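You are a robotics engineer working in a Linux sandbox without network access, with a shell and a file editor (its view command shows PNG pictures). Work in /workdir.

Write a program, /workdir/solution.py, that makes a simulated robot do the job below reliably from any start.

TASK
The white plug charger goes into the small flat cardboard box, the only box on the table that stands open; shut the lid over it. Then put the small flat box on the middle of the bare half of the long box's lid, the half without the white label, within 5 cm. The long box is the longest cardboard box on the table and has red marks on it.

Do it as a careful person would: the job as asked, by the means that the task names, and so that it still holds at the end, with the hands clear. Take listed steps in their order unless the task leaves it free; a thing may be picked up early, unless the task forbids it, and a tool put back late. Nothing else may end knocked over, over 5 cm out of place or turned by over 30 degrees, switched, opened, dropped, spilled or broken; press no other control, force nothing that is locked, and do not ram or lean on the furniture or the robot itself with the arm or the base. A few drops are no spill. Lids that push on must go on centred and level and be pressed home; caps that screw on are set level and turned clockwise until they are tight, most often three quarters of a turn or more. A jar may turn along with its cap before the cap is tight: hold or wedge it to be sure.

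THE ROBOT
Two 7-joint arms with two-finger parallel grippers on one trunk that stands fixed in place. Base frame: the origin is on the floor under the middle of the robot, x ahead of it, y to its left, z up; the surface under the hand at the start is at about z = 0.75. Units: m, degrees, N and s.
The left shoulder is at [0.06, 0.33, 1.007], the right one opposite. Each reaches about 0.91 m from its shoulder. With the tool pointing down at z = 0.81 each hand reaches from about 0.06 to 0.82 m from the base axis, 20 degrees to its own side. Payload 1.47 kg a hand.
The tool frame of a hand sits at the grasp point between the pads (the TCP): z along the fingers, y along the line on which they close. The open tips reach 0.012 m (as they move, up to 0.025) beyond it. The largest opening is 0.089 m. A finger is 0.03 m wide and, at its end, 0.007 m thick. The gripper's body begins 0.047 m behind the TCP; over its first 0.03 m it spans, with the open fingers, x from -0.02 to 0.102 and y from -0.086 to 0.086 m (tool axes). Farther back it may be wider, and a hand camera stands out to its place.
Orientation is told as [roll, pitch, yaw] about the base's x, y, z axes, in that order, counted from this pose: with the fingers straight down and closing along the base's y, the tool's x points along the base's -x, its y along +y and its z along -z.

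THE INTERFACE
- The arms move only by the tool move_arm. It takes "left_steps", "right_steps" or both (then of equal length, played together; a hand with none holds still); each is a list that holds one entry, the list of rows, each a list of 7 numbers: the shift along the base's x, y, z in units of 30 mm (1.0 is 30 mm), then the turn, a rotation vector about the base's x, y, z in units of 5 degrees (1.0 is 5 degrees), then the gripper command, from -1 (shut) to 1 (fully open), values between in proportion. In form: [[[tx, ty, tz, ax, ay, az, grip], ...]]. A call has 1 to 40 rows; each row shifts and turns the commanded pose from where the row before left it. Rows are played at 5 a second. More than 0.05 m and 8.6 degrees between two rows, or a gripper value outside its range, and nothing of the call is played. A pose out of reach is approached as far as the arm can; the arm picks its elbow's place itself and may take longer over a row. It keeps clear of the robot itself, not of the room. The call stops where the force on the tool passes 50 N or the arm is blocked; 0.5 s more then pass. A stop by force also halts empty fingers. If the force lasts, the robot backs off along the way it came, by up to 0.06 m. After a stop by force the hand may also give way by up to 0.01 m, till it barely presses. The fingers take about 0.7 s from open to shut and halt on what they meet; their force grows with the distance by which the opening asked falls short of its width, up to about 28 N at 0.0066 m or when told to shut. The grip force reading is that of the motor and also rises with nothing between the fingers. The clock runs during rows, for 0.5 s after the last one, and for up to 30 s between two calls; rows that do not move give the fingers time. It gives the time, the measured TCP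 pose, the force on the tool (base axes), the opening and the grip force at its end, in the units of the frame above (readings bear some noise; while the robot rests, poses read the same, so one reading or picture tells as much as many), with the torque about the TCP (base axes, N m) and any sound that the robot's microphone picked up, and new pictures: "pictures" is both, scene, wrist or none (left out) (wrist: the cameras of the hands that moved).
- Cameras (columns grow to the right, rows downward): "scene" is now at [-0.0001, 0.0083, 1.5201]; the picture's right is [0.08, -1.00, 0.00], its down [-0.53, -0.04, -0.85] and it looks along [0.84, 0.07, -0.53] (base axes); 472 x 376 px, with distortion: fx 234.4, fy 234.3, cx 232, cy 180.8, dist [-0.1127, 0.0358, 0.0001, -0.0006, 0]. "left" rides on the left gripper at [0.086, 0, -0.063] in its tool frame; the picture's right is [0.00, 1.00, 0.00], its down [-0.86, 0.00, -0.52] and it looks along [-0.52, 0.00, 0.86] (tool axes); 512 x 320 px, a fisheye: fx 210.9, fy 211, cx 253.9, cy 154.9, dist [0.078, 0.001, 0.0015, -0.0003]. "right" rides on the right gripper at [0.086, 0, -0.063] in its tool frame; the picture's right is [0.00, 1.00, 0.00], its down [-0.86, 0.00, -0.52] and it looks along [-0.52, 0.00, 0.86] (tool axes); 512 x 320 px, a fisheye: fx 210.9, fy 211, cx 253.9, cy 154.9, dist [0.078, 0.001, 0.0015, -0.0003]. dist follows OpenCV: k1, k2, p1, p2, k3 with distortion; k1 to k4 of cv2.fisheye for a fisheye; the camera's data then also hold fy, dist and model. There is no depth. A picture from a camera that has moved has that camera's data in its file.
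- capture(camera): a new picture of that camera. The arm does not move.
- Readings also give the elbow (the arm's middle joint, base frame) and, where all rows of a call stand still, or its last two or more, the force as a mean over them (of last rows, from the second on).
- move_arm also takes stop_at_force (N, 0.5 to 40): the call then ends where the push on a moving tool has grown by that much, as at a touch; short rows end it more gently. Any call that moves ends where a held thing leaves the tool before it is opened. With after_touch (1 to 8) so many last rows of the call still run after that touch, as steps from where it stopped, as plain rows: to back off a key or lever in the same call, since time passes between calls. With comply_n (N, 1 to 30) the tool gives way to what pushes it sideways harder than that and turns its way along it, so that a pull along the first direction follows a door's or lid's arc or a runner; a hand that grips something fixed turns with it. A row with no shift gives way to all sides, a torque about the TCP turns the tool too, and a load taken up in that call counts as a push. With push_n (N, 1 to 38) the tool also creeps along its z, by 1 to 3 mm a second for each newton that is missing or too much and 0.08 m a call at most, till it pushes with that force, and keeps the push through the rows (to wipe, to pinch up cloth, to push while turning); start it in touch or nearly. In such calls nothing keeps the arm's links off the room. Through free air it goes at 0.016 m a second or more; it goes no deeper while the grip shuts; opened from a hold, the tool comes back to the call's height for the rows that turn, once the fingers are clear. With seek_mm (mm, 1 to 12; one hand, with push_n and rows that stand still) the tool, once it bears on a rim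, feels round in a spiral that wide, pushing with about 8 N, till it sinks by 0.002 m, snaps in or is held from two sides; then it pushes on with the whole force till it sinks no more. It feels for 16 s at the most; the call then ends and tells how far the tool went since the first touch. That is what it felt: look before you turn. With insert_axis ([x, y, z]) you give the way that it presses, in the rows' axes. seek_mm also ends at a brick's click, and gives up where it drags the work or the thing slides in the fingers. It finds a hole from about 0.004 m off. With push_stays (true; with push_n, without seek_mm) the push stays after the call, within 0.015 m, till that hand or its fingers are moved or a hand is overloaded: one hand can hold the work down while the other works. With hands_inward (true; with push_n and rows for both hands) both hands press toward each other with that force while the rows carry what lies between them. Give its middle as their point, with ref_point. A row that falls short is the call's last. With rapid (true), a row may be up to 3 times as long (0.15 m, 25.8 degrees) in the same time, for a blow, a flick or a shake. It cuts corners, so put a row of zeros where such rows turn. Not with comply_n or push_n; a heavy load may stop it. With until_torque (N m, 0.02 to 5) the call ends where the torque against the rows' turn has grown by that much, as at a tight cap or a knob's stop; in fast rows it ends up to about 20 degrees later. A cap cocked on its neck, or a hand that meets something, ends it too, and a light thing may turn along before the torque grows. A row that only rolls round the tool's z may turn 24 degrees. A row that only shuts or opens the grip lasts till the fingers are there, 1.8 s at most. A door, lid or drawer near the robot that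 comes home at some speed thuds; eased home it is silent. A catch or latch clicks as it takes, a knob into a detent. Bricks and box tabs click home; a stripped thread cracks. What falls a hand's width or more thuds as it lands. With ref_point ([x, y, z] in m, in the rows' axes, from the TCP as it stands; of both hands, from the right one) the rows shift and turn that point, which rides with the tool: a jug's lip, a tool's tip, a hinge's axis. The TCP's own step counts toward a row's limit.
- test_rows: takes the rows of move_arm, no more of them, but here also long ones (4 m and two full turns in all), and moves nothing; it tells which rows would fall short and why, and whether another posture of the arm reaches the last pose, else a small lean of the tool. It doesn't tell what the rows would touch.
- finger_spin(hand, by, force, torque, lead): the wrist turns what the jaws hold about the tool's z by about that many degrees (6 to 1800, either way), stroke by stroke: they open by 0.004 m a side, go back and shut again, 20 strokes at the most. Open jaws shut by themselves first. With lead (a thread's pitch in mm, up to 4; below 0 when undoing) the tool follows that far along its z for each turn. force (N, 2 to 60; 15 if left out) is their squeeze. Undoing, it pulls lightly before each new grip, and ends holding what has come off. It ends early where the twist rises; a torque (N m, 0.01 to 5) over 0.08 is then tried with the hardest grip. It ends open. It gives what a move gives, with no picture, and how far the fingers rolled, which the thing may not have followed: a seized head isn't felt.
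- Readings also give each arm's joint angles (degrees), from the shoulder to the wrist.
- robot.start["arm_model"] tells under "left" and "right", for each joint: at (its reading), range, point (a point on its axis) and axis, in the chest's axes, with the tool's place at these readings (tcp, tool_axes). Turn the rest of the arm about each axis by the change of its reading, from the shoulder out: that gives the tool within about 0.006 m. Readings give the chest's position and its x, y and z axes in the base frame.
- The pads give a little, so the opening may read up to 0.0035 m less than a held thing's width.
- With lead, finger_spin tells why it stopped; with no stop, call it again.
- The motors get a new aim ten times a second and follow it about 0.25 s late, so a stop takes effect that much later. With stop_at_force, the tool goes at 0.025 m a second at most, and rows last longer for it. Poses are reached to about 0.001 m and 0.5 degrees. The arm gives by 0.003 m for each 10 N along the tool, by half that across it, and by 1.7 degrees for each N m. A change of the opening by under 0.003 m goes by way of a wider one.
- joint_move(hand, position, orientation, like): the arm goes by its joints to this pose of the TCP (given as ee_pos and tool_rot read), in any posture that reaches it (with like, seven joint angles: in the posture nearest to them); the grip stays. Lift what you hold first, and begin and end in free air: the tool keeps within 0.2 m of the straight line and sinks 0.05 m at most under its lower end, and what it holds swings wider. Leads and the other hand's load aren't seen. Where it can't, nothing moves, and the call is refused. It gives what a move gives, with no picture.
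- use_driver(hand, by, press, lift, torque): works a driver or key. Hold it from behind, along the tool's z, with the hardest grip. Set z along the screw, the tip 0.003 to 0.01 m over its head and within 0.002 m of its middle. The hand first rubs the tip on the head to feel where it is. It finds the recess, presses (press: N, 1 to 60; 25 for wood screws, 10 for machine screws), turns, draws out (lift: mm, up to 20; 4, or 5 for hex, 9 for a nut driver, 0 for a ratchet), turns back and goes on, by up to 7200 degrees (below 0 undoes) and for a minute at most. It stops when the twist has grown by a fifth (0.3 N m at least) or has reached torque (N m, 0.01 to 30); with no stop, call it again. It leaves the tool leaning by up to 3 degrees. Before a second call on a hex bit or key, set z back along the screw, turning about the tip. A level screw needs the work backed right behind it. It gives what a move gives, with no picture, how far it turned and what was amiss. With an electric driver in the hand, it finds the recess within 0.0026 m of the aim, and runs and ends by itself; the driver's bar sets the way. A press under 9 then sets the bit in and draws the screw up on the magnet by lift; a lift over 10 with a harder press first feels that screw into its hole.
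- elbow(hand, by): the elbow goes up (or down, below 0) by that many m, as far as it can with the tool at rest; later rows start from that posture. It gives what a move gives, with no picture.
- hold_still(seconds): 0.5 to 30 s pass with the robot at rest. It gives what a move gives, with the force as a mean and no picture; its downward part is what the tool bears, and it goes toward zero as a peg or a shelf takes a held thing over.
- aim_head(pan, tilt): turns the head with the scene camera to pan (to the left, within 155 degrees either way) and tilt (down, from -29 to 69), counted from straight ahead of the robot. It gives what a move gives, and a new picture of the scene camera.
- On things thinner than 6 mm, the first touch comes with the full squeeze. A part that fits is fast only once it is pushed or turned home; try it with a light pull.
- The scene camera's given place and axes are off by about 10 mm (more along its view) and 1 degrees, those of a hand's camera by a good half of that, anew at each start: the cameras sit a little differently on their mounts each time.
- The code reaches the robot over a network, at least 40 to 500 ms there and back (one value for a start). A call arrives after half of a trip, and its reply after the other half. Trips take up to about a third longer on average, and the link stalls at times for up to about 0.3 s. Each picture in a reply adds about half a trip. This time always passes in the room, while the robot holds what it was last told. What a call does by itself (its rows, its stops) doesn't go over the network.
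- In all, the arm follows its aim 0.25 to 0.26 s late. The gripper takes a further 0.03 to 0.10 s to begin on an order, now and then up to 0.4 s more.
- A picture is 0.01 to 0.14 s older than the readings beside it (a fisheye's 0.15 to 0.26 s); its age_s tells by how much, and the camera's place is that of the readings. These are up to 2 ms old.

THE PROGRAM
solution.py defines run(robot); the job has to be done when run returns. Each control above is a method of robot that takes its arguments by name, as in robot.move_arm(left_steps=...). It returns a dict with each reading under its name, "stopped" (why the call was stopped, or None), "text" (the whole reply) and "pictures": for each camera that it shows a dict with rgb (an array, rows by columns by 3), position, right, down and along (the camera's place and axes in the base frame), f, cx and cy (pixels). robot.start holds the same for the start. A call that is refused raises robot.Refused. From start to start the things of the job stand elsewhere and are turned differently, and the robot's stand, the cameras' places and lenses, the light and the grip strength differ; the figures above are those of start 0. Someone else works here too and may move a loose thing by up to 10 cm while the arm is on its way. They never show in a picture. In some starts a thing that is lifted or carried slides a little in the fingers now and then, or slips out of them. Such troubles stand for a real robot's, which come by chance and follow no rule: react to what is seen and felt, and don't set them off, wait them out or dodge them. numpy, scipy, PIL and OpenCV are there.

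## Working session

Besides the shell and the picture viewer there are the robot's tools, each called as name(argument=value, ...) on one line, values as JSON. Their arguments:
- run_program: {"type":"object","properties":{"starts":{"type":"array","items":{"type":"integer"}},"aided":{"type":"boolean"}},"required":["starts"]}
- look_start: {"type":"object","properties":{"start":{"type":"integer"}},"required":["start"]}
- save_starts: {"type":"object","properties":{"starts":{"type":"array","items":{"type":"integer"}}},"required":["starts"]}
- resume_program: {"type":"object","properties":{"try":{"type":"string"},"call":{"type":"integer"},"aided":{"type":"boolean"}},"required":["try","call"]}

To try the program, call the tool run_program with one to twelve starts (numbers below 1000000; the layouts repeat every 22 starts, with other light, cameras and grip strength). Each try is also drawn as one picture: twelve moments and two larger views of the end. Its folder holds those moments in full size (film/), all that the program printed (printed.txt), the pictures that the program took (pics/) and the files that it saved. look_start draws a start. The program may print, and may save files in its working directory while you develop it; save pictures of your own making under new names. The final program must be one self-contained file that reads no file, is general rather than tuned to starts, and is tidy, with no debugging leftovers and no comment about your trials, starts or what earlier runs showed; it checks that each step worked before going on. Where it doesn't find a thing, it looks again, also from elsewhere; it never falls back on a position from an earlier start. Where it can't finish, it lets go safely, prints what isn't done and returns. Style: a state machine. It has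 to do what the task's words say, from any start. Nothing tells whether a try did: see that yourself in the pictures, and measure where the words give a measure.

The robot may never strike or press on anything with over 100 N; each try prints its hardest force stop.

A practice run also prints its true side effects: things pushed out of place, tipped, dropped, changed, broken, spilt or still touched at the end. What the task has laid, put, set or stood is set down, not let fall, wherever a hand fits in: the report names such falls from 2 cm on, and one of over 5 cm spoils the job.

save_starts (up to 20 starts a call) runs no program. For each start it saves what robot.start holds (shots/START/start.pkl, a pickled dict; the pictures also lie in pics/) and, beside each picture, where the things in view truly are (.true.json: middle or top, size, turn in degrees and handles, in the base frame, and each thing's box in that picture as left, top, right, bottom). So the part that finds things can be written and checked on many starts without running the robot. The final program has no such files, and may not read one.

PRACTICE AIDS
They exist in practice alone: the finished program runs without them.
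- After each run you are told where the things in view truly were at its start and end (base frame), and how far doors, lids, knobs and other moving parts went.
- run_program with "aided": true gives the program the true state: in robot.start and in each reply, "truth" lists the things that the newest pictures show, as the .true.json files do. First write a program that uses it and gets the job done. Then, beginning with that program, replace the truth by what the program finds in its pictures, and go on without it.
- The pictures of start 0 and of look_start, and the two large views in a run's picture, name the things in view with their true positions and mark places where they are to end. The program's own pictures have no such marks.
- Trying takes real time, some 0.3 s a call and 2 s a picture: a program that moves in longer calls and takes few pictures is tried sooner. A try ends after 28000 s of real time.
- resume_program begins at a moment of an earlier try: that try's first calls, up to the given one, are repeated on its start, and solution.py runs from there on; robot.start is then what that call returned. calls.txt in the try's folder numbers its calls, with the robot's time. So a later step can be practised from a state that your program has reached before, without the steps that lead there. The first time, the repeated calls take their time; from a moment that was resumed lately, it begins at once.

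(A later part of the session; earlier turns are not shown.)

```bash
cd /workdir && ls && wc -l src/* && cat src/a_vision.py
```

```text
dev
pics
runs
shots
solution.py
src
start0
  424 src/a_vision.py
  477 src/b_motion.py
  319 src/c_job.py
 1220 total
"""Pack the charger into the small flat box, shut its lid and set the box on the long box.

Lengths are in m and angles in degrees, in the robot's base frame.
A thing's state is (x, y, z of its underside, yaw, form); the form is the small box's lid angle,
or which way up the charger is.
A hand's pose is (x, y, z, heading, pitch): the hand camera's side faces the heading, the jaws
close across it, and with a positive pitch the fingers point down and along the heading.
"""
import itertools
from collections import Counter, namedtuple
from contextlib import suppress
from enum import Enum, auto

import cv2
import numpy as np
from scipy import ndimage
from scipy.linalg import block_diag
from scipy.optimize import least_squares
from scipy.spatial import cKDTree
from scipy.spatial.transform import Rotation

TABLE = 0.75


# ---------------------------------------------------------------- geometry

def wrap(angle):
    return (angle + 180) % 360 - 180


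def turned(points, angle, plane=(0, 1)):
    """Turn points by an angle, or by as many angles, from one axis toward another."""
    i, j = plane
    cos, sin = np.cos(np.radians(angle)), np.sin(np.radians(angle))
    out = np.asarray(points, float) + np.zeros(np.shape(angle) + (1,))
    out[..., i], out[..., j] = cos * out[..., i] - sin * out[..., j], sin * out[..., i] + cos * out[..., j]
    return out


def product(*values):
    return np.array(list(itertools.product(*values)), float)


def correlation(samples, pattern):
    samples, pattern = samples - samples.mean(-1, keepdims=True), pattern - pattern.mean()
    return samples @ pattern / (np.linalg.norm(samples, axis=-1) * np.linalg.norm(pattern) + 1e-9)


def lattice(x, y, z):
    """Weights that blend a cuboid's eight corners into points at these fractions of its sides."""
    fractions = product(x, y, z)[:, None]
    return np.where(product((0, 1), (0, 1), (0, 1)), fractions, 1 - fractions).prod(2)


# ---------------------------------------------------------------- pictures

class View:
    """A picture with its lens, and with the bare wooden table told apart from all else."""

    def __init__(self, picture, offset=np.zeros(3)):
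        self.lens = picture
        self.axes = np.array([picture["right"], picture["down"], picture["along"]])
        self.position = picture["position"] + offset @ self.axes
        rgb = picture["rgb"].astype(np.float32)
        self.yellow = rgb[..., 0] - rgb[..., 2]
        level = np.log(cv2.GaussianBlur(rgb, (0, 0), 0.7) + 6)
        tint = level[..., 1:] - level[..., :1]
        tint -= np.median(tint[tint[..., 1] <= max(-0.7, tint[..., 1].min())], axis=0)
        self.pale, self.red = tint[..., 1], tint[..., 1] / 4 - tint[..., 0]
        tape = (self.pale < 0.4) & (self.red < -0.15)
        self.bare = ndimage.binary_opening((self.pale < 0.4) & ~tape)
        self.bright = level[..., 1] - np.median(level[..., 1][self.bare] if self.bare.any() else 0)
        inward, outward = ndimage.distance_transform_edt(~self.bare), ndimage.distance_transform_edt(self.bare)
        self.depth = np.where(self.bare, 0.5 - outward, inward - 0.5)
        self.depth[ndimage.binary_opening(tape)] = -9

    def project(self, points):
        x, y, z = np.moveaxis((points - self.position) @ self.axes.T, -1, 0)
        k = self.lens["dist"]
        radius = np.hypot(x, y) + 1e-9
        if self.lens["model"] == "fisheye":
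            angle = np.arctan2(radius, z)
            terms = (k[3], k[2], k[1], k[0], 1)
        else:
            angle = radius / np.maximum(z, 0.01)
            terms = (k[4], k[1], k[0], 1)
        scale = angle * np.polyval(terms, angle ** 2) / radius
        return np.stack([self.lens["f"] * x * scale + self.lens["cx"],
                         self.lens["fy"] * y * scale + self.lens["cy"]], -1)

    @staticmethod
    def sample(image, pixels, outside=0.0):
        return ndimage.map_coordinates(image, [pixels[..., 1], pixels[..., 0]], order=1, cval=outside)

    def at(self, image, points):
        return self.sample(image, self.project(points))

    def cover(self, points):
        """How deep, in m, points lie within whatever hides the table; negative over bare table."""
        pixels = self.sample(self.depth, self.project(points), outside=99.0)
        return pixels * np.linalg.norm(points - self.position, axis=-1) / self.lens["f"]

    def outline(self, corners, parts):
        """Sample the joint silhouette of convex parts: blends of their corners, and outward normals."""
        along = corners.mean(0) - self.position
        along /= np.linalg.norm(along)
        right = np.cross(self.axes[1], along)
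        local = (corners - self.position) @ np.array([right, np.cross(along, right), along]).T
        flat = (local[:, :2] / local[:, 2:]).astype(np.float32)
        hulls = [part[cv2.convexHull(flat[part], returnPoints=False).ravel()] for part in parts]
        pixels, unit = self.project(corners), np.eye(len(corners))
        blends, onward = [], []
        for hull in hulls:
            for i, j in zip(hull, np.roll(hull, -1)):
                count = max(1, round(np.linalg.norm(pixels[i] - pixels[j]) / 2))
                blends += [unit[i] + (unit[j] - unit[i]) * (n + 0.5) / count for n in range(count)]
                onward += [corners[j] - corners[i]] * count
        blends = np.array(blends)
        spots = (lambda p: p[:, :2] / p[:, 2:])(blends @ local)
        points = blends @ corners
        keep = self.sample(np.ones_like(self.depth), self.project(points)) > 0
        for hull in hulls:
            keep &= [cv2.pointPolygonTest(flat[hull], tuple(spot), True) < 0.1 / self.lens["f"] for spot in spots]
        tangent = self.project(points + 0.01 * np.array(onward)) - self.project(points)
        tangent /= np.linalg.norm(tangent, axis=1, keepdims=True) + 1e-12
        return blends[keep], (tangent[:, ::-1] * [1, -1])[keep]

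    def edges(self, pixels, normals, reach):
        """Along each normal, the offset of the sharpest step onto the table, and whether it is a clear one."""
        offsets = np.arange(-reach - 2, reach + 2.01, 0.5)
        profile = self.sample(self.yellow, pixels[:, None] + offsets[:, None] * normals[:, None], np.nan)
        step = np.nan_to_num(profile[:, 6:] + profile[:, 5:-1] - profile[:, 1:-5] - profile[:, :-6])
        rows, peak = np.arange(len(step)), step[:, 1:-1].argmax(1) + 1
        before, top, after = (step[rows, peak + n] for n in (-1, 0, 1))
        fine = np.clip((before - after) / np.minimum(before - 2 * top + after, -1e-6), -2, 2) / 4
        return offsets[peak + 3] + fine, top > 0.5 * np.fmax(profile[rows, peak + 6], 20)


# ---------------------------------------------------------------- shapes

class Shape:
    """A thing made of convex parts, each of them the hull of a few cuboids."""

    spacing, inset = 0.02, 0.0

    def __init__(self, *parts):
        self.model = np.vstack([product(*cuboid) for part in parts for cuboid in part])
        self.parts = np.split(np.arange(len(self.model)), np.cumsum([8 * len(part) for part in parts])[:-1])
        ends, ribs = (0, 1), []
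        for cuboid in self.model.reshape(-1, 8, 3):
            x, y, z = [(np.arange(n) + 0.5) / n for n in np.round(np.ptp(cuboid, axis=0) / self.spacing)]
            ribs.append(np.vstack([lattice(*sides) for sides in ((x, ends, ends), (ends, y, ends), (ends, ends, z))
                                   if min(map(len, sides))]))
        self.ribs = block_diag(*ribs)

    def corners(self, states):
        raise NotImplementedError

    def likeness(self, view, states):
        """What the colours add to a match."""
        return 0.0

    def match(self, view, states, tolerance):
        """Reward the edges that run along the table's border, and punish those that lie on bare table."""
        cover = (view.cover(self.ribs @ self.corners(states)) - self.inset) / tolerance
        return (np.exp(-cover ** 2) - 3 * np.clip(-cover - 1, 0, 1)).mean(-1) + self.likeness(view, states)

    def search(self, view, states, spread, tolerance):
        """Improve the best state of each neighbourhood by ever smaller random steps; the best comes first."""
        score = np.concatenate([self.match(view, some, tolerance) for some in np.array_split(states, 20)])
        states = states[np.argsort(-score)]
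        leaders = np.unique(states // (5 * spread + 1e-9) * (spread > 0), axis=0, return_index=True)[1]
        states = states[np.sort(leaders)[:120]]
        blur = 1.2 * np.linalg.norm(self.corners(states[0]).mean(0) - view.position) / view.lens["f"]
        random = np.random.default_rng(0)
        for shrink in (1, 0.7, 0.5, 0.35):
            trials = states[:, None] + shrink * spread * random.normal(size=(len(states), 24, len(spread)))
            trials[:, 0] = states
            score = self.match(view, trials, max(shrink * tolerance, blur))
            states = trials[np.arange(len(states)), score.argmax(1)]
        return states[np.argsort(-score.max(1))]

    def fit(self, view, state):
        """Draw the silhouette onto the picture's edges; return the state and the share that they confirm."""
        change = np.zeros(len(state))
        for reach in (6, 3, 2):
            corners = self.corners(state + change * self.slack)
            blends, normals = view.outline(corners, self.parts)
            pixels = view.project(blends @ corners)
            offsets, clear = view.edges(pixels, normals, reach)
            if clear.sum() < 15:
                return state, 0.0
            targets = pixels + offsets[:, None] * normals

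            def misses(change):
                pixels = view.project(blends @ self.corners(state + change * self.slack))
                return np.r_[((pixels - targets) * normals).sum(1)[clear], change]

            result = least_squares(misses, change, loss="soft_l1", f_scale=0.5, max_nfev=12, x_scale="jac")
            change = result.x
        return state + change * self.slack, np.sum(np.abs(result.fun[:clear.sum()]) < 1.2) / len(clear)


class Thing(Shape):
    """A shape that stands on the table."""

    slack = np.array([0.02, 0.02, 1e-5, 20, 1e-3])
    forms = (0,)
    enough = 0.6

    def local(self, states):
        return self.model

    @staticmethod
    def place(points, states):
        return turned(points, states[..., None, 3]) + states[..., None, :3]

    def corners(self, states):
        return self.place(self.local(states), states)

    def bounds(self, state):
        return np.array([self.local(state).min(0), self.local(state).max(0)])

    def cloud(self, state):
        """Points all through the thing, in its own frame."""
        clouds = []
        for plain, cuboid in zip(self.model.reshape(-1, 8, 3), self.local(state).reshape(-1, 8, 3)):
            clouds.append(lattice(*(np.linspace(0, 1, 2 + int(side / 0.008)) for side in np.ptp(plain, axis=0))) @ cuboid)
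        return np.vstack(clouds)

    def sightings(self, view, places, form, count):
        """The likeliest states at these places, with the share of each one's outline that is confirmed."""
        cover = view.cover(places + (0, 0, 0.015))
        places = places[(cover > 0) & (cover < self.model.max() + 0.04)]
        if len(places) < 3:
            return []
        states = np.array([(*place, yaw, form) for place in places for yaw in range(0, 360, 15)])
        distinct = []
        for state in self.search(view, states, np.array([0.006, 0.006, 0, 6, 0]), 0.012):
            if all(np.linalg.norm(state[:2] - other[:2]) > 0.05 or abs(wrap(state[3] - other[3])) > 45
                   for other in distinct):
                distinct.append(state)
        return [self.fit(view, state) for state in distinct[:count]]

    def guesses(self, view, form):
        """Rough states, the likeliest first, from a picture of the whole table."""
        places = product(np.arange(0.3, 1.05, 0.0125), np.arange(-0.7, 0.45, 0.0125), (TABLE,))
        found = self.sightings(view, places, form, 12)
        found.sort(key=lambda item: -item[1] - self.match(view, item[0], 0.012))
        distinct = []
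        for state, _ in found:
            if all(np.linalg.norm(state[:2] - other[:2]) > 0.1 for other in distinct):
                distinct.append(state)
        return distinct[:3]

    def locate(self, view, guess, leniency=0.0):
        """The thing's exact state near a guess, from a hand camera's picture, or None."""
        found = [self.fit(view, guess)]
        if found[0][1] < self.enough + 0.2 or self.likeness(view, found[0][0]) < -0.05:
            span = np.arange(-0.16, 0.161, 0.01)
            places = product(span + guess[0], span + guess[1], (TABLE,))
            found += [item for form in self.forms for item in self.sightings(view, places, form, 6)]
        found = [(share + self.likeness(view, state), state) for state, share in found
                 if share >= self.enough - leniency and self.likeness(view, state) > -0.1]
        return max(found, key=lambda item: item[0])[1] if found else None


class Charger(Thing):
    """The white plug charger: flat with its prongs toward +x, or on its side or its back with its thin way along y."""

    name = "charger"
    forms = FLAT, ON_SIDE, ON_BACK = 0, 1, 2
    slack = np.array([0.02, 0.02, 1e-5, 20, 1e-5])
    enough = 0.7
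    spacing, inset = 0.012, 0.004

    def __init__(self):
        super().__init__([((-0.0317, 0.0124), (-0.0139, 0.0139), (0.0046, 0.0205)),
                          ((-0.0271, 0.0078), (-0.0185, 0.0185), (0.0046, 0.0205)),
                          ((-0.0271, 0.0078), (-0.0139, 0.0139), (0.0, 0.0251))],
                         [((0.0104, 0.0303), (0.0071, 0.0119), (0.0096, 0.0144))],
                         [((0.0104, 0.0303), (-0.0119, -0.0071), (0.0096, 0.0144))])
        x, y, z = self.model.T
        self.models = np.array([self.model, np.c_[x, z - 0.0125, y + 0.0185], np.c_[y, z - 0.0125, x + 0.0317]])
        self.tops = np.array([product((-0.02, 0.0), (-0.007, 0.007), (0.022,)),
                              product((-0.02, 0.0), (-0.004, 0.004), (0.034,)),
                              product((-0.002, 0.002), (-0.006, 0.006), (0.041,))])

    def local(self, states):
        return self.models[np.rint(states[..., 4]).astype(int)]

    def likeness(self, view, states):
        top = self.place(self.tops[np.rint(states[..., 4]).astype(int)], states)
        pale, bright = view.at(view.pale, top).mean(-1), view.at(view.bright, top).mean(-1)
        return np.minimum(pale - 1.0, 0) + np.minimum(bright, 0)


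class SmallBox(Thing):
    """The small flat box: long along x and hinged at +y, with a tuck flap on its lid."""

    name = "small box"
    forms = (95, 65, 35, 0)
    hinge = np.array([0, 0.0393, 0.0329])
    sticker = np.array([0.017, 0.0225, 0.035])
    floor = 0.003
    slack = np.array([0.02, 0.02, 1e-5, 20, 10])

    def __init__(self):
        super().__init__([((-0.0577, 0.0577), (-0.0414, 0.0414), (0.0, 0.0318))],
                         [((-0.0583, 0.0583), (-0.0816, 0.0), (-0.001, 0.001))],
                         [((-0.0485, 0.0485), (-0.0773, -0.0753), (-0.0154, 0.0))])

    def local(self, states):
        lid = turned(self.model[8:], -np.maximum(states[..., None, 4], 0), (1, 2)) + self.hinge
        return np.concatenate([np.broadcast_to(self.model[:8], lid.shape[:-2] + (8, 3)), lid], -2)

    def cloud(self, state):
        points = super().cloud(state)
        return points[(np.abs(points[:, :2]) > (0.053, 0.036)).any(1) | (points[:, 2] > 0.032)]

    def filled(self, view, state):
        """Whether a picture from above shows the white charger within the open box's walls."""
        level = self.place(product(np.arange(-0.05, 0.051, 0.002), np.arange(-0.034, 0.035, 0.002), (0.027,)), state)
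        bright = view.at(view.bright, level)
        white = (bright > np.percentile(bright, 30) + 0.55) & (view.at(view.pale, level) > 1.0)
        return white.sum() * 0.002 ** 2 > 0.0009

    def likeness(self, view, states):
        top = self.place(product((-0.035, 0, 0.035), (-0.02, 0.02), (0.03,)), states)
        backward = (view.at(view.pale, self.place(self.sticker[None], states))[..., 0] < 1.6) & (states[..., 4] < 15)
        return np.minimum(np.median(view.at(view.pale, top), axis=-1) - 0.45, 0) - 0.08 * backward

    def stray(self, view, state):
        """How far the shut box lies from this state, told by the blue sticker on its lid."""
        span = np.arange(-0.1, 0.1, 0.002)
        level = product(span, span, self.sticker[2:])
        blue = level[view.at(view.pale, self.place(level, state)) > 1.85]
        if len(blue) < 20:
            return np.inf
        return np.linalg.norm(np.median(blue, axis=0) - self.sticker)


class LongBox(Thing):
    """The long box, known by its lid: a white label toward +x, and red marks across the bare half."""

    name = "long box"
    enough = 0.72
    length, height = 0.254, 0.081

    def __init__(self):
        super().__init__([((-self.length / 2, self.length / 2), (-0.0505, 0.0505), (0.0, self.height))])
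        self.lid = product(np.arange(-0.12, 0.121, 0.008), np.arange(-0.044, 0.045, 0.011), (self.height,))
        x, y, _ = self.lid.T
        self.label = (np.abs(x - 0.068) < 0.042) & (y > -0.036)
        self.bare_half = x < 0.02
        self.marks = ((np.abs(x + 0.042 + 0.2 * y) < 0.008) & (y < 0.01) | (np.abs(x + 0.036) < 0.012) & (y > 0.038))

    def match(self, view, states, tolerance=None):
        pixels = view.project(self.place(self.lid, states))
        label = correlation(view.sample(view.pale, pixels), self.label)
        marks = correlation(view.sample(view.red, pixels[..., self.bare_half, :]), self.marks[self.bare_half])
        return (label + marks) / 2

    def fit(self, view, state):
        nearby = state + product((-0.01, 0, 0.01), (-0.01, 0, 0.01), (0,), (-3, 0, 3), (0,))
        state = self.search(view, nearby, np.array([0.003, 0.003, 0, 1.5, 0]), 0.0)[0]
        return state, self.match(view, state)

    def in_place(self, view, state):
        """Whether the label still shows where it should, with the bare half hidden."""
        pale = view.sample(view.pale, view.project(self.place(self.lid, state)), np.nan)
        seen = np.isfinite(pale) & (self.lid[:, 0] > -0.01)
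        return seen.sum() < 60 or correlation(pale[seen], self.label[seen]) > 0.7

    def bare_middle(self, state):
        return self.place(np.array([[-self.length / 4, 0, self.height]]), state)[0]


class Fingers(Shape):
    """The pads of an open gripper; the state is how far they seem shifted from where the arm holds them."""

    spacing = 0.008
    slack = np.full(3, 0.02)

    def __init__(self, position, rotation, width):
        super().__init__(*([((-0.0148, 0.015), (side * width / 2, side * (width / 2 + 0.0075)), (-0.026, 0.0097))]
                           for side in (-1, 1)))
        self.model = self.model @ rotation.T + position

    def corners(self, states):
        return self.model + states[..., None, :]


class Clutter:
    """What may stand on the table: all space over it through which no picture has shown bare table."""

    cell, levels = 0.005, np.arange(0.005, 0.08, 0.01)

    def __init__(self):
        self.x, self.y = np.meshgrid(np.arange(0.3, 1.1, self.cell), np.arange(-0.75, 0.5, self.cell), indexing="ij")
        self.count = np.full(self.x.shape, len(self.levels))

    def carve(self, view, doubt):
        """Clear what this picture sees through, short of so many pixels round everything in it."""
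        bare = ndimage.binary_erosion(view.bare, iterations=doubt).astype(np.float32)
        for index, level in enumerate(self.levels):
            left = self.count > index
            points = np.c_[self.x[left], self.y[left], np.full(left.sum(), TABLE + level)]
            self.count[left] = np.where(view.at(bare, points) > 0.5, index, self.count[left])

    def cloud(self, known):
        """Points on the clutter's surface, leaving out the places of the known things."""
        count = self.count.copy()
        for thing, state in known.items():
            local = turned(np.dstack([self.x, self.y]) - state[:2], -state[3])
            low, high = thing.bounds(state)[:, :2]
            count[((local > low - 0.012) & (local < high + 0.012)).all(-1)] = 0
        lowest = np.minimum(ndimage.minimum_filter(count, 3), count - 1)
        skins = [(lowest <= index) & (index < count) for index in range(len(self.levels))]
        return np.vstack([np.c_[self.x[skin], self.y[skin], np.full(skin.sum(), TABLE + level + 0.005)]
                          for skin, level in zip(skins, self.levels)])


CHARGER, BOX, STAND = Charger(), SmallBox(), LongBox()
```

```bash
cd /workdir && cat src/b_motion.py
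```

```text
# ---------------------------------------------------------------- arms

OPEN = 0.089
CRUISE = 0.96
DOWN = np.diag([1.0, -1.0, -1.0])
UPRIGHT = np.diag([-1.0, 1.0, -1.0])
REST = {"left": np.array([0.38, 0.27, 1.12, -15, 10]), "right": np.array([0.38, -0.42, 1.12, 0, 10])}
SHELF = 0.40


class Setback(Exception):
    """A step did not go as planned."""


def attitude(poses):
    angles = (poses[..., 3:5] * (1, -1)).reshape(-1, 2)
    return (Rotation.from_euler("ZY", angles, degrees=True).as_matrix() @ DOWN).reshape(poses.shape[:-1] + (3, 3))


def shifted(pose, back=0.0, up=0.0, height=None):
    """The pose drawn back against its heading and raised, or brought to a height."""
    pose = pose + np.r_[turned((-back, 0, up), pose[3]), 0, 0]
    if height is not None:
        pose[2] = height
    return pose


def way_out(pose):
    """Poses that leave a thing along the fingers and then rise clear of everything."""
    clear = shifted(pose, back=0.06 * np.tan(np.radians(pose[4])), up=0.06)
    return [clear, shifted(clear, height=max(CRUISE, pose[2] + 0.14))]


def fingertip(width):
    """How far the fingers reach beyond the TCP at this opening."""
    return np.interp(width, (0, 0.036, 0.06, OPEN), (0.025, 0.024, 0.021, 0.012))


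def gripper(width):
    """The gripper with its camera as cuboids in the tool frame."""
    tip, half = fingertip(width), width / 2
    knuckle = np.interp(width, (0, 0.036, OPEN), (0.047, 0.062, 0.082))
    fingers = [((-0.015, 0.015), sorted((side * half, side * (half + thick))), (-0.05, end))
               for side in (-1, 1) for thick, end in ((0.009, tip), (0.028, tip - 0.036))]
    return np.array(fingers + [((-0.02, 0.02), (-knuckle, knuckle), (-0.085, tip - 0.055)),
                               ((-0.024, 0.024), (-0.048, 0.048), (-0.08, -0.047)),
                               ((-0.045, 0.09), (-0.05, 0.05), (-0.25, -0.078)),
                               ((-0.053, -0.03), (-0.016, 0.016), (-0.11, -0.074)),
                               ((0.07, 0.104), (-0.022, 0.022), (-0.095, -0.056))])


class Chain:
    """An arm's kinematics, for many postures at once; joint angles are in radians."""

    def __init__(self, start, hand):
        model = start["arm_model"][hand]
        chest, axes = np.array(start["chest position"]), np.array(start["chest axes"])
        self.zero = np.radians(model["at"])
        self.low, self.high = np.radians(model["range"]).T
        self.points = np.array(model["point"]) @ axes + chest
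        self.axes = np.array(model["axis"]) @ axes
        self.axes /= np.linalg.norm(self.axes, axis=1, keepdims=True)
        self.tcp = np.array(model["tcp"]) @ axes + chest
        self.tool = (np.array(model["tool_axes"]) @ axes).T

    def forward(self, joints):
        turn, shift = np.tile(np.eye(3), (len(joints), 1, 1)), np.zeros((len(joints), 3))
        points, axes = [], []
        for point, axis, angle in zip(self.points, self.axes, (joints - self.zero).T):
            points.append(turn @ point + shift)
            axes.append(turn @ axis)
            turn = turn @ Rotation.from_rotvec(angle[:, None] * axis).as_matrix()
            shift = points[-1] - turn @ point
        return turn @ self.tcp + shift, turn @ self.tool, np.stack(points, 1), np.stack(axes, 1)

    @staticmethod
    def elbow_room(points, axes):
        """How far the elbow's housing keeps from the shelf on the robot's left."""
        return np.interp(points[:, 3, 0], (0.2, 0.3), (SHELF, SHELF + 0.04)) - points[:, 3, 1] - 0.075 * np.abs(axes[:, 3, 1])

    def stopovers(self, here, there):
        """A posture to pass on the way between two others, if going straight would swing wide or low."""
        changes = np.radians(product((0,), (0, 15, -15, 30, -30), (0,), (0, -20), (0,), (0,), (0,)))
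        middles, blend = (here + there) / 2 + changes, np.linspace(0, 1, 10)[:, None, None]
        joints = np.concatenate([here + blend * (middles - here), middles + blend * (there - middles)])
        position, _, points, axes = self.forward(joints.reshape(-1, 7))
        start, end = position[0], position[-1]
        excess = np.c_[-0.02 - self.elbow_room(points, axes), np.maximum(points[:, 5, 1], position[:, 1]) - SHELF,
                       min(start[2], end[2]) - 0.03 - position[:, 2]].clip(0).reshape(len(joints), -1, 3)
        risk = (excess - np.maximum(excess[0], excess[-1])).clip(0).max(0).sum(1) + 0.01 * np.abs(changes).sum(1)
        straight = position[::len(middles)]
        swing = np.linalg.norm(straight[:, None] - np.linspace(start, end, 20), axis=-1).min(1).max()
        return [middles[risk.argmin()]] if risk[0] > 0 or swing > 0.15 else []

    def solve(self, joints, poses, steps):
        """Follow the poses with the least joint motion, as the robot does; return the joints and their strain."""
        wanted = attitude(poses)
        for step in range(steps + 1):
            position, rotation, points, axes = self.forward(joints)
            twist = Rotation.from_matrix(wanted @ rotation.transpose(0, 2, 1)).as_rotvec()
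            error = np.hstack([poses[:, :3] - position, 0.25 * twist])
            if step < steps:
                jacobian = np.concatenate([np.cross(axes, position[:, None] - points), 0.25 * axes], 2)
                normal = jacobian.transpose(0, 2, 1) @ jacobian + 1e-4 * np.eye(6)
                move = (jacobian @ np.linalg.solve(normal, error[..., None]))[..., 0]
                joints = joints + move / np.maximum(1, np.abs(move).max(1, keepdims=True) / 0.4)
        spare = np.degrees(np.minimum(joints - self.low, self.high - joints))
        bend = np.degrees(joints[:, 3])
        margins = np.c_[(spare - 8) / 20, (bend - 35) / 25, (160 - bend) / 20, self.elbow_room(points, axes) / 0.03,
                        (points[:, 3, 2] - 1.0) / 0.15]
        strain = (np.maximum(1 - margins, 0) ** 2).sum(1) + joints[:, [2, 4]] ** 2 @ (0.6, 0.2)
        return joints, np.where((margins > 0).all(1) & (np.linalg.norm(error, axis=1) < 0.002), strain, np.inf)

    def rate(self, routes):
        """For routes of equally many poses: the least strain of each, and the posture to begin it in."""
        firsts, which = np.unique(routes[:, 0], axis=0, return_inverse=True)
        swing = np.array([-50, -25, 0, 25, 50])
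        offset = firsts[:, :2] - self.points[0, :2]
        bearing = np.degrees(np.arctan2(offset[:, 1:], offset[:, :1]))
        side, roll = self.axes[0, 2], 0.8 * wrap(bearing - firsts[:, 3:4])
        seeds = np.stack(np.broadcast_arrays(side * (bearing - swing), 25, side * swing, 100, 0, 60, roll), -1)
        starts, strain = self.solve(np.radians(seeds).reshape(-1, 7), np.repeat(firsts, len(swing), 0), 25)
        starts, strain = starts.reshape(len(firsts), -1, 7)[which], strain.reshape(len(firsts), -1)[which]
        joints = starts.copy()
        for here, there in zip(routes.transpose(1, 0, 2), routes.transpose(1, 0, 2)[1:]):
            for poses in np.linspace(here, there, 1 + pieces(here, there, 0.06, 15))[1:]:
                route, seed = np.nonzero(np.isfinite(strain))
                if len(route):
                    joints[route, seed], more = self.solve(joints[route, seed], poses[route], 3)
                    strain[route, seed] = np.maximum(strain[route, seed], more)
        return strain.min(1), starts[np.arange(len(routes)), strain.argmin(1)]


def pieces(here, there, shift, turn):
    """Into how many steps of at most this shift and turn the way between poses falls."""
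    change = there - here
    steps = np.maximum(np.linalg.norm(change[..., :3], axis=-1) / shift, np.linalg.norm(change[..., 3:], axis=-1) / turn)
    return max(1, int(np.ceil(steps.max())))


class Arm:
    """One arm with its gripper and camera; every move checks that it arrived."""

    def __init__(self, robot, hand):
        self.robot, self.hand = robot, hand
        self.chain = Chain(robot.start, hand)
        self.reply = robot.start
        self.heading = 0.0
        self.opening = OPEN
        self.held = None
        self.camera_offset, self.camera_trust = np.zeros(3), 0.0

    def read(self, name):
        return np.array(self.reply[f"{self.hand}_{name}"])

    def rotation(self):
        return Rotation.from_euler("xyz", self.read("tool_rot"), degrees=True).as_matrix() @ UPRIGHT

    def pose(self):
        heading, tilt, _ = Rotation.from_matrix(self.rotation() @ DOWN).as_euler("ZYX", degrees=True)
        return np.r_[self.read("ee_pos"), self.heading + wrap(heading - self.heading), -tilt]

    def call(self, control, **arguments):
        try:
            self.reply = getattr(self.robot, control)(**arguments)
        except self.robot.Refused as refusal:
            raise Setback(f"the {self.hand} arm refused to move: {refusal}") from None
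        if self.held and (not self.holds() or "left the tool" in (self.reply["stopped"] or "")):
            self.held = None
            raise Setback(f"what the {self.hand} hand held has slipped out")

    def holds(self):
        return self.held[0] <= self.read("grip_width") <= self.held[1]

    def play(self, rows, **options):
        grip = 2 * self.opening / OPEN - 1
        self.call("move_arm", **{f"{self.hand}_steps": [[[*map(float, row), grip] for row in rows]]}, **options)

    def glide(self, pose, pace, **options):
        """Go straight toward a pose, starting and ending gently; return whether nothing stopped the move."""
        here = self.pose()
        count = pieces(here, pose, pace, 4.5) + 1
        poses = here + (pose - here) * (0.5 - 0.5 * np.cos(np.linspace(0, np.pi, count + 1)))[:, None]
        turns = attitude(poses)
        turns[0] = self.rotation()
        twists = Rotation.from_matrix(turns[1:] @ turns[:-1].transpose(0, 2, 1)).as_rotvec(degrees=True)
        rows = np.vstack([np.c_[np.diff(poses[:, :3], axis=0) / 0.03, twists / 5], np.zeros(6)])
        for first in range(0, len(rows), 40):
            self.heading = poses[min(first + 20, count), 3]
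            self.play(rows[first:first + 40], **options)
            if self.reply["stopped"]:
                return False
        return True

    def unhindered(self):
        if self.reply["stopped"]:
            raise Setback(f"the {self.hand} arm was stopped: {self.reply['stopped']}")

    def move(self, pose, pace=0.025, **options):
        self.glide(pose, pace, **options)
        self.unhindered()
        if pieces(self.pose(), pose, 0.008, 4) > 1:
            raise Setback(f"the {self.hand} arm fell short of its aim")

    def touch(self, pose, force):
        """Come down on the pose, slowly at the end; return how far over it something was felt, or None."""
        if self.glide(shifted(pose, up=0.008), 0.005, stop_at_force=force):
            if self.glide(shifted(pose, up=-0.008), 0.001, stop_at_force=force):
                return None
        return self.pose()[2] - pose[2]

    def travel(self, pose, joints):
        """Go through free air to a pose, in the posture nearest to these joint angles."""
        for posture in self.chain.stopovers(np.radians(self.read("joint angles")), joints):
            position, rotation = self.chain.forward(posture[None])[:2]
            self.swing(position[0], rotation[0], posture)
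        self.swing(pose[:3], attitude(pose), joints)
        self.heading = pose[3]

    def swing(self, position, rotation, joints):
        angles = Rotation.from_matrix(rotation @ UPRIGHT).as_euler("xyz", degrees=True)
        self.call("joint_move", hand=self.hand, position=position.tolist(), orientation=angles.tolist(),
                  like=np.degrees(joints).tolist())
        self.unhindered()

    def rest(self):
        pose = REST[self.hand]
        if np.linalg.norm(self.pose()[:3] - pose[:3]) > 0.02:
            if self.read("elbow")[1] > SHELF:
                self.call("elbow", hand=self.hand, by=0.15)
            self.travel(pose, self.chain.rate(pose[None, None])[1][0])

    def open(self, width):
        self.held = None
        if width != self.opening:
            self.opening = width
            self.play(np.zeros((3, 6)))

    def grasp(self, widths):
        self.open(0.0)
        self.held = widths
        if not self.holds():
            raise Setback(f"the {self.hand} hand shut to {self.read('grip_width'):.3f} m and holds the thing badly")

    def look(self):
        """Take a picture at rest. Open fingers in it tell how the camera sits on its mount."""
        self.play(np.zeros((2, 6)), pictures="wrist")
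        picture = self.reply["pictures"][self.hand]
        if self.opening == OPEN and self.camera_trust < 0.65:
            view = View(picture)
            fingers = Fingers(self.read("ee_pos"), self.rotation(), self.read("grip_width"))
            across = np.arange(-0.015, 0.016, 0.003)
            shifts = product(across, across, np.arange(-0.03, 0.031, 0.005)) @ view.axes
            shift, share = fingers.fit(view, fingers.search(view, shifts, np.full(3, 0.002), 0.003)[0])
            if share > max(self.camera_trust, 0.3):
                self.camera_offset, self.camera_trust = -view.axes @ shift, share
        return View(picture, self.camera_offset)


# ---------------------------------------------------------------- routes

SAG = 0.027

Grasp = namedtuple("Grasp", "offset heading pitch opening widths cost")
Plan = namedtuple("Plan", "arm joints option")


def make_grasp(x, y, gap, heading, pitch, width, spare, cost=0.0):
    """A grasp in a thing's frame, with the fingertips a gap above the thing's underside."""
    z = gap + fingertip(width) * np.cos(np.radians(pitch)) + 0.015 * np.sin(np.radians(pitch))
    widths = (max(width - 0.015, 0.001), width + 0.005)
    return Grasp((x, y, z), heading, pitch, min(width + 2 * spare, OPEN), widths, cost)


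def charger_grasps():
    """Across the charger's body, leaning so far that the camera clears the box's raised lid."""
    return [make_grasp(x, 0, 0.004, heading, pitch, 0.037, spare, abs(pitch - 36) / 20 + heading / 400 - 30 * spare)
            for x, heading in ((-0.012, 0), (-0.008, 180)) for pitch in (35, 40, 45) for spare in (0.01, 0.005)]


def rough_charger_grasps(state):
    """Any grasp that will do to bring the charger nearer."""
    grasps = []
    for heading in range(0, 360, 15):
        along, across, _ = turned(CHARGER.local(state), -heading).T
        x, y = turned((along[:8].mean() - 0.005, (across.max() + across.min()) / 2), heading)
        skew = abs((heading + 45) % 90 - 45)
        for pitch in (10, 30, 45, 57):
            grasp = make_grasp(x, y, 0.004, heading, pitch, np.ptp(across), 0.007, skew / 15 + 20 * np.ptp(across) + pitch / 60)
            grasps.append(grasp._replace(widths=(0.018, grasp.widths[1])))
    return grasps


def open_box_grasps():
    """A pinch of the front wall."""
    return [make_grasp(0, -0.039, 0.009, heading, pitch, 0.004, 0.01, pitch / 100)
            for heading in (0, 180) for pitch in (10, 25, 40)]


def lid_grasps():
    """A pinch of the raised lid's side edge, just over the hinge; the card is too thin to show in the opening."""
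    return [make_grasp(x, 0.041, 0.038, heading, 42, 0.002, 0.026, 1.0)._replace(widths=(-0.002, 0.006))
            for x, heading in ((-0.061, 0), (0.061, 180))]


def shut_box_grasps():
    """Across the box's short side."""
    return [make_grasp(0, 0, 0.005, heading, pitch, 0.082, 0.01, abs(pitch - 38) / 40)
            for heading in (0, 180) for pitch in (15, 30, 38, 45)]


class Carry:
    """A way to pick a thing up and set it down elsewhere, coming at its new place level from a lead before it."""

    def __init__(self, thing, source, target, grasp, lift, bow, lead, rise):
        self.thing, self.source, self.target, self.grasp = thing, source, target, grasp
        self.lift, self.bow, self.lead, self.rise = lift, bow, lead, rise
        self.opening = grasp.opening
        turn, distance = abs(target[3] - source[3]), np.linalg.norm(target[:2] - source[:2])
        self.cost = grasp.cost + 30 * lift + 4 * abs(bow) + turn / 120 + 3 * distance

    def hand_at(self, state):
        position = turned(self.grasp.offset, state[3]) + state[:3]
        return np.r_[position, state[3] + self.grasp.heading, self.grasp.pitch]

    def approach(self):
        take = self.hand_at(self.source)
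        return [shifted(take, back=0.07, height=max(CRUISE, take[2] + 0.14)), shifted(take, back=0.04, up=0.08),
                shifted(take, up=0.045)]

    def taking(self):
        take = self.hand_at(self.source)
        return [shifted(take, up=0.045), take]

    def carrying(self):
        take, put = self.hand_at(self.source), self.hand_at(self.target)
        first, last = shifted(take, up=self.lift), shifted(put, back=self.lead, height=take[2] + self.lift)
        way = last[:2] - first[:2]
        aside = turned(way, 90) * self.bow / max(np.linalg.norm(way), 0.01)
        return [first, (first + last) / 2 + np.r_[aside, 0, 0, 0], last, shifted(last, height=put[2] + self.rise)]

    def putting(self):
        put = self.hand_at(self.target)
        return [shifted(put, up=self.rise), put]

    def poses(self):
        return self.approach() + self.taking() + self.carrying() + self.putting() + way_out(self.putting()[-1])

    def clearance(self, obstacles):
        """The room left round the hand and its load, even if the load sags in the fingers while it is carried."""
        load = (self.thing.bounds(self.source) - self.grasp.offset).T[None]
        sagging, landing = load - ((0, 0), (0, 0), (SAG, 0)), load + ((0, 0), (0, 0), (0.015, 0))
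        return min(clearance(self.poses(), gripper(self.opening), attitude, obstacles),
                   clearance(self.carrying() + self.putting()[:1], sagging, self.load_axes, obstacles),
                   clearance(self.putting(), landing, self.load_axes, obstacles))

    def load_axes(self, pose):
        return turned(np.eye(3), pose[3] - self.grasp.heading).T


class Sweep:
    """A way to swing the lid shut with the closed fingertips, from behind it."""

    radius = 0.064
    opening = 0.0

    def __init__(self, box, heading, pitch):
        self.thing, self.source, self.heading, self.pitch = BOX, box, heading, pitch
        self.cost = pitch / 30 + abs(np.cos(np.radians(heading))) / 2

    def against(self, angle):
        """The pose in which the fingertips touch the lid's outside when it stands at this angle."""
        pose = np.array([0, 0, 0, self.source[3] + self.heading, self.pitch], float)
        spot = BOX.place(turned([(0, -self.radius, 0.0035)], -angle, (1, 2)) + BOX.hinge, self.source)[0]
        normal = turned(turned((0, 0, 1), -angle, (1, 2)), self.source[3])
        tips = product((-0.015, 0.015), (-0.008, 0.008), (fingertip(0),)) @ attitude(pose).T
        middle = tips.mean(0)
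        pose[:3] = spot - middle + normal * ((middle - tips) @ normal).max()
        return pose

    def behind(self):
        angle = self.source[4]
        return self.against(angle) + np.r_[turned(turned((0, 0, 0.025), -angle, (1, 2)), self.source[3]), 0, 0]

    def approach(self):
        return [shifted(self.behind(), height=CRUISE + 0.02)]

    def swinging(self):
        return [self.behind()] + [self.against(angle) for angle in np.linspace(self.source[4], min(20, self.source[4]), 6)]

    def poses(self):
        return self.approach() + self.swinging() + [self.against(0)] + way_out(self.against(0))

    def clearance(self, obstacles):
        return clearance(self.poses(), gripper(self.opening), attitude, obstacles)


class Nudge:
    """A way to tip a standing charger flat, with the back of a closed finger against its top edge."""

    opening = 0.0

    def __init__(self, charger, side, heading, pitch):
        self.thing, self.source, self.side = CHARGER, charger, side
        self.grasp = make_grasp(CHARGER.local(charger)[:8, 0].mean(), 0, 0.026, heading, pitch, 0.0, 0.0)
        self.cost = pitch / 60 + 10 * np.linalg.norm(self.beside(0.05)[:2] - CHARGER_SPOTS[0])

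    def beside(self, way, up=0.0):
        """The pose in which the fingers have gone so far past the charger's middle."""
        position = turned(self.grasp.offset + np.array([0, self.side * way, up]), self.source[3]) + self.source[:3]
        return np.r_[position, self.source[3] + self.grasp.heading, self.grasp.pitch]

    def approach(self):
        return [shifted(self.beside(-0.034), back=0.07, height=CRUISE), shifted(self.beside(-0.034), back=0.04, up=0.06)]

    def pushing(self):
        return [self.beside(-0.034, 0.03), self.beside(-0.034), self.beside(-0.021), self.beside(0.008, 0.008)]

    def poses(self):
        return self.approach() + self.pushing() + way_out(self.pushing()[-1])

    def clearance(self, obstacles):
        landing = np.array([((-0.04, 0.04), (-0.02, 0.02), (-0.03, 0.0))])
        return min(clearance(self.poses(), gripper(self.opening), attitude, obstacles),
                   0.004 + clearance([self.beside(0), self.beside(0.03)], landing, lambda pose: turned(np.eye(3), pose[3]).T, obstacles))


class Glance:
    """A pose from which the hand camera looks down on a spot."""

    def __init__(self, spot, heading, pitch, back, cost):
        self.pose = shifted(np.r_[spot[:2], max(CRUISE, spot[2] + 0.17), heading, pitch], back=back)
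        self.cost = cost

    def poses(self):
        return [self.pose]

    def clearance(self, obstacles):
        return 1.0


def clearance(poses, cuboids, axes, obstacles):
    """The least distance between a tree of points and cuboids that ride along the poses."""
    least = 1.0
    for here, there in zip(poses, poses[1:]):
        for pose in np.linspace(here, there, 1 + pieces(here, there, 0.012, 6))[1:]:
            near = obstacles.data[obstacles.query_ball_point(pose[:3], 0.14)]
            local = ((near - pose[:3]) @ axes(pose))[:, None]
            outside = np.maximum(np.maximum(cuboids[..., 0] - local, local - cuboids[..., 1]), 0)
            least = np.sqrt((outside ** 2).sum(-1).min(initial=least ** 2))
            if least == 0:
                return least
    return least


def choose(arms, options, obstacles, active):
    """The cheapest option that an arm can follow all the way without touching anything, or None."""
    options = sorted(options, key=lambda option: option.cost)
    best, least = None, np.inf
    for first in range(0, len(options), 150):
        batch = options[first:first + 150]
        if batch[0].cost + 1 >= least:
            break
        routes, ranked = np.array([option.poses() for option in batch]), []
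        for arm in arms:
            ranked += [(strain + option.cost + (arm is not active) / 2, Plan(arm, joints, option))
                       for option, strain, joints in zip(batch, *arm.chain.rate(routes))]
        for cost, plan in sorted(ranked, key=lambda item: item[0]):
            if cost >= least:
                break
            room = plan.option.clearance(obstacles)
            cost += 80 * max(0, 0.015 - room)
            if room > 0.003 and cost < least:
                best, least = plan, cost
    return best
```

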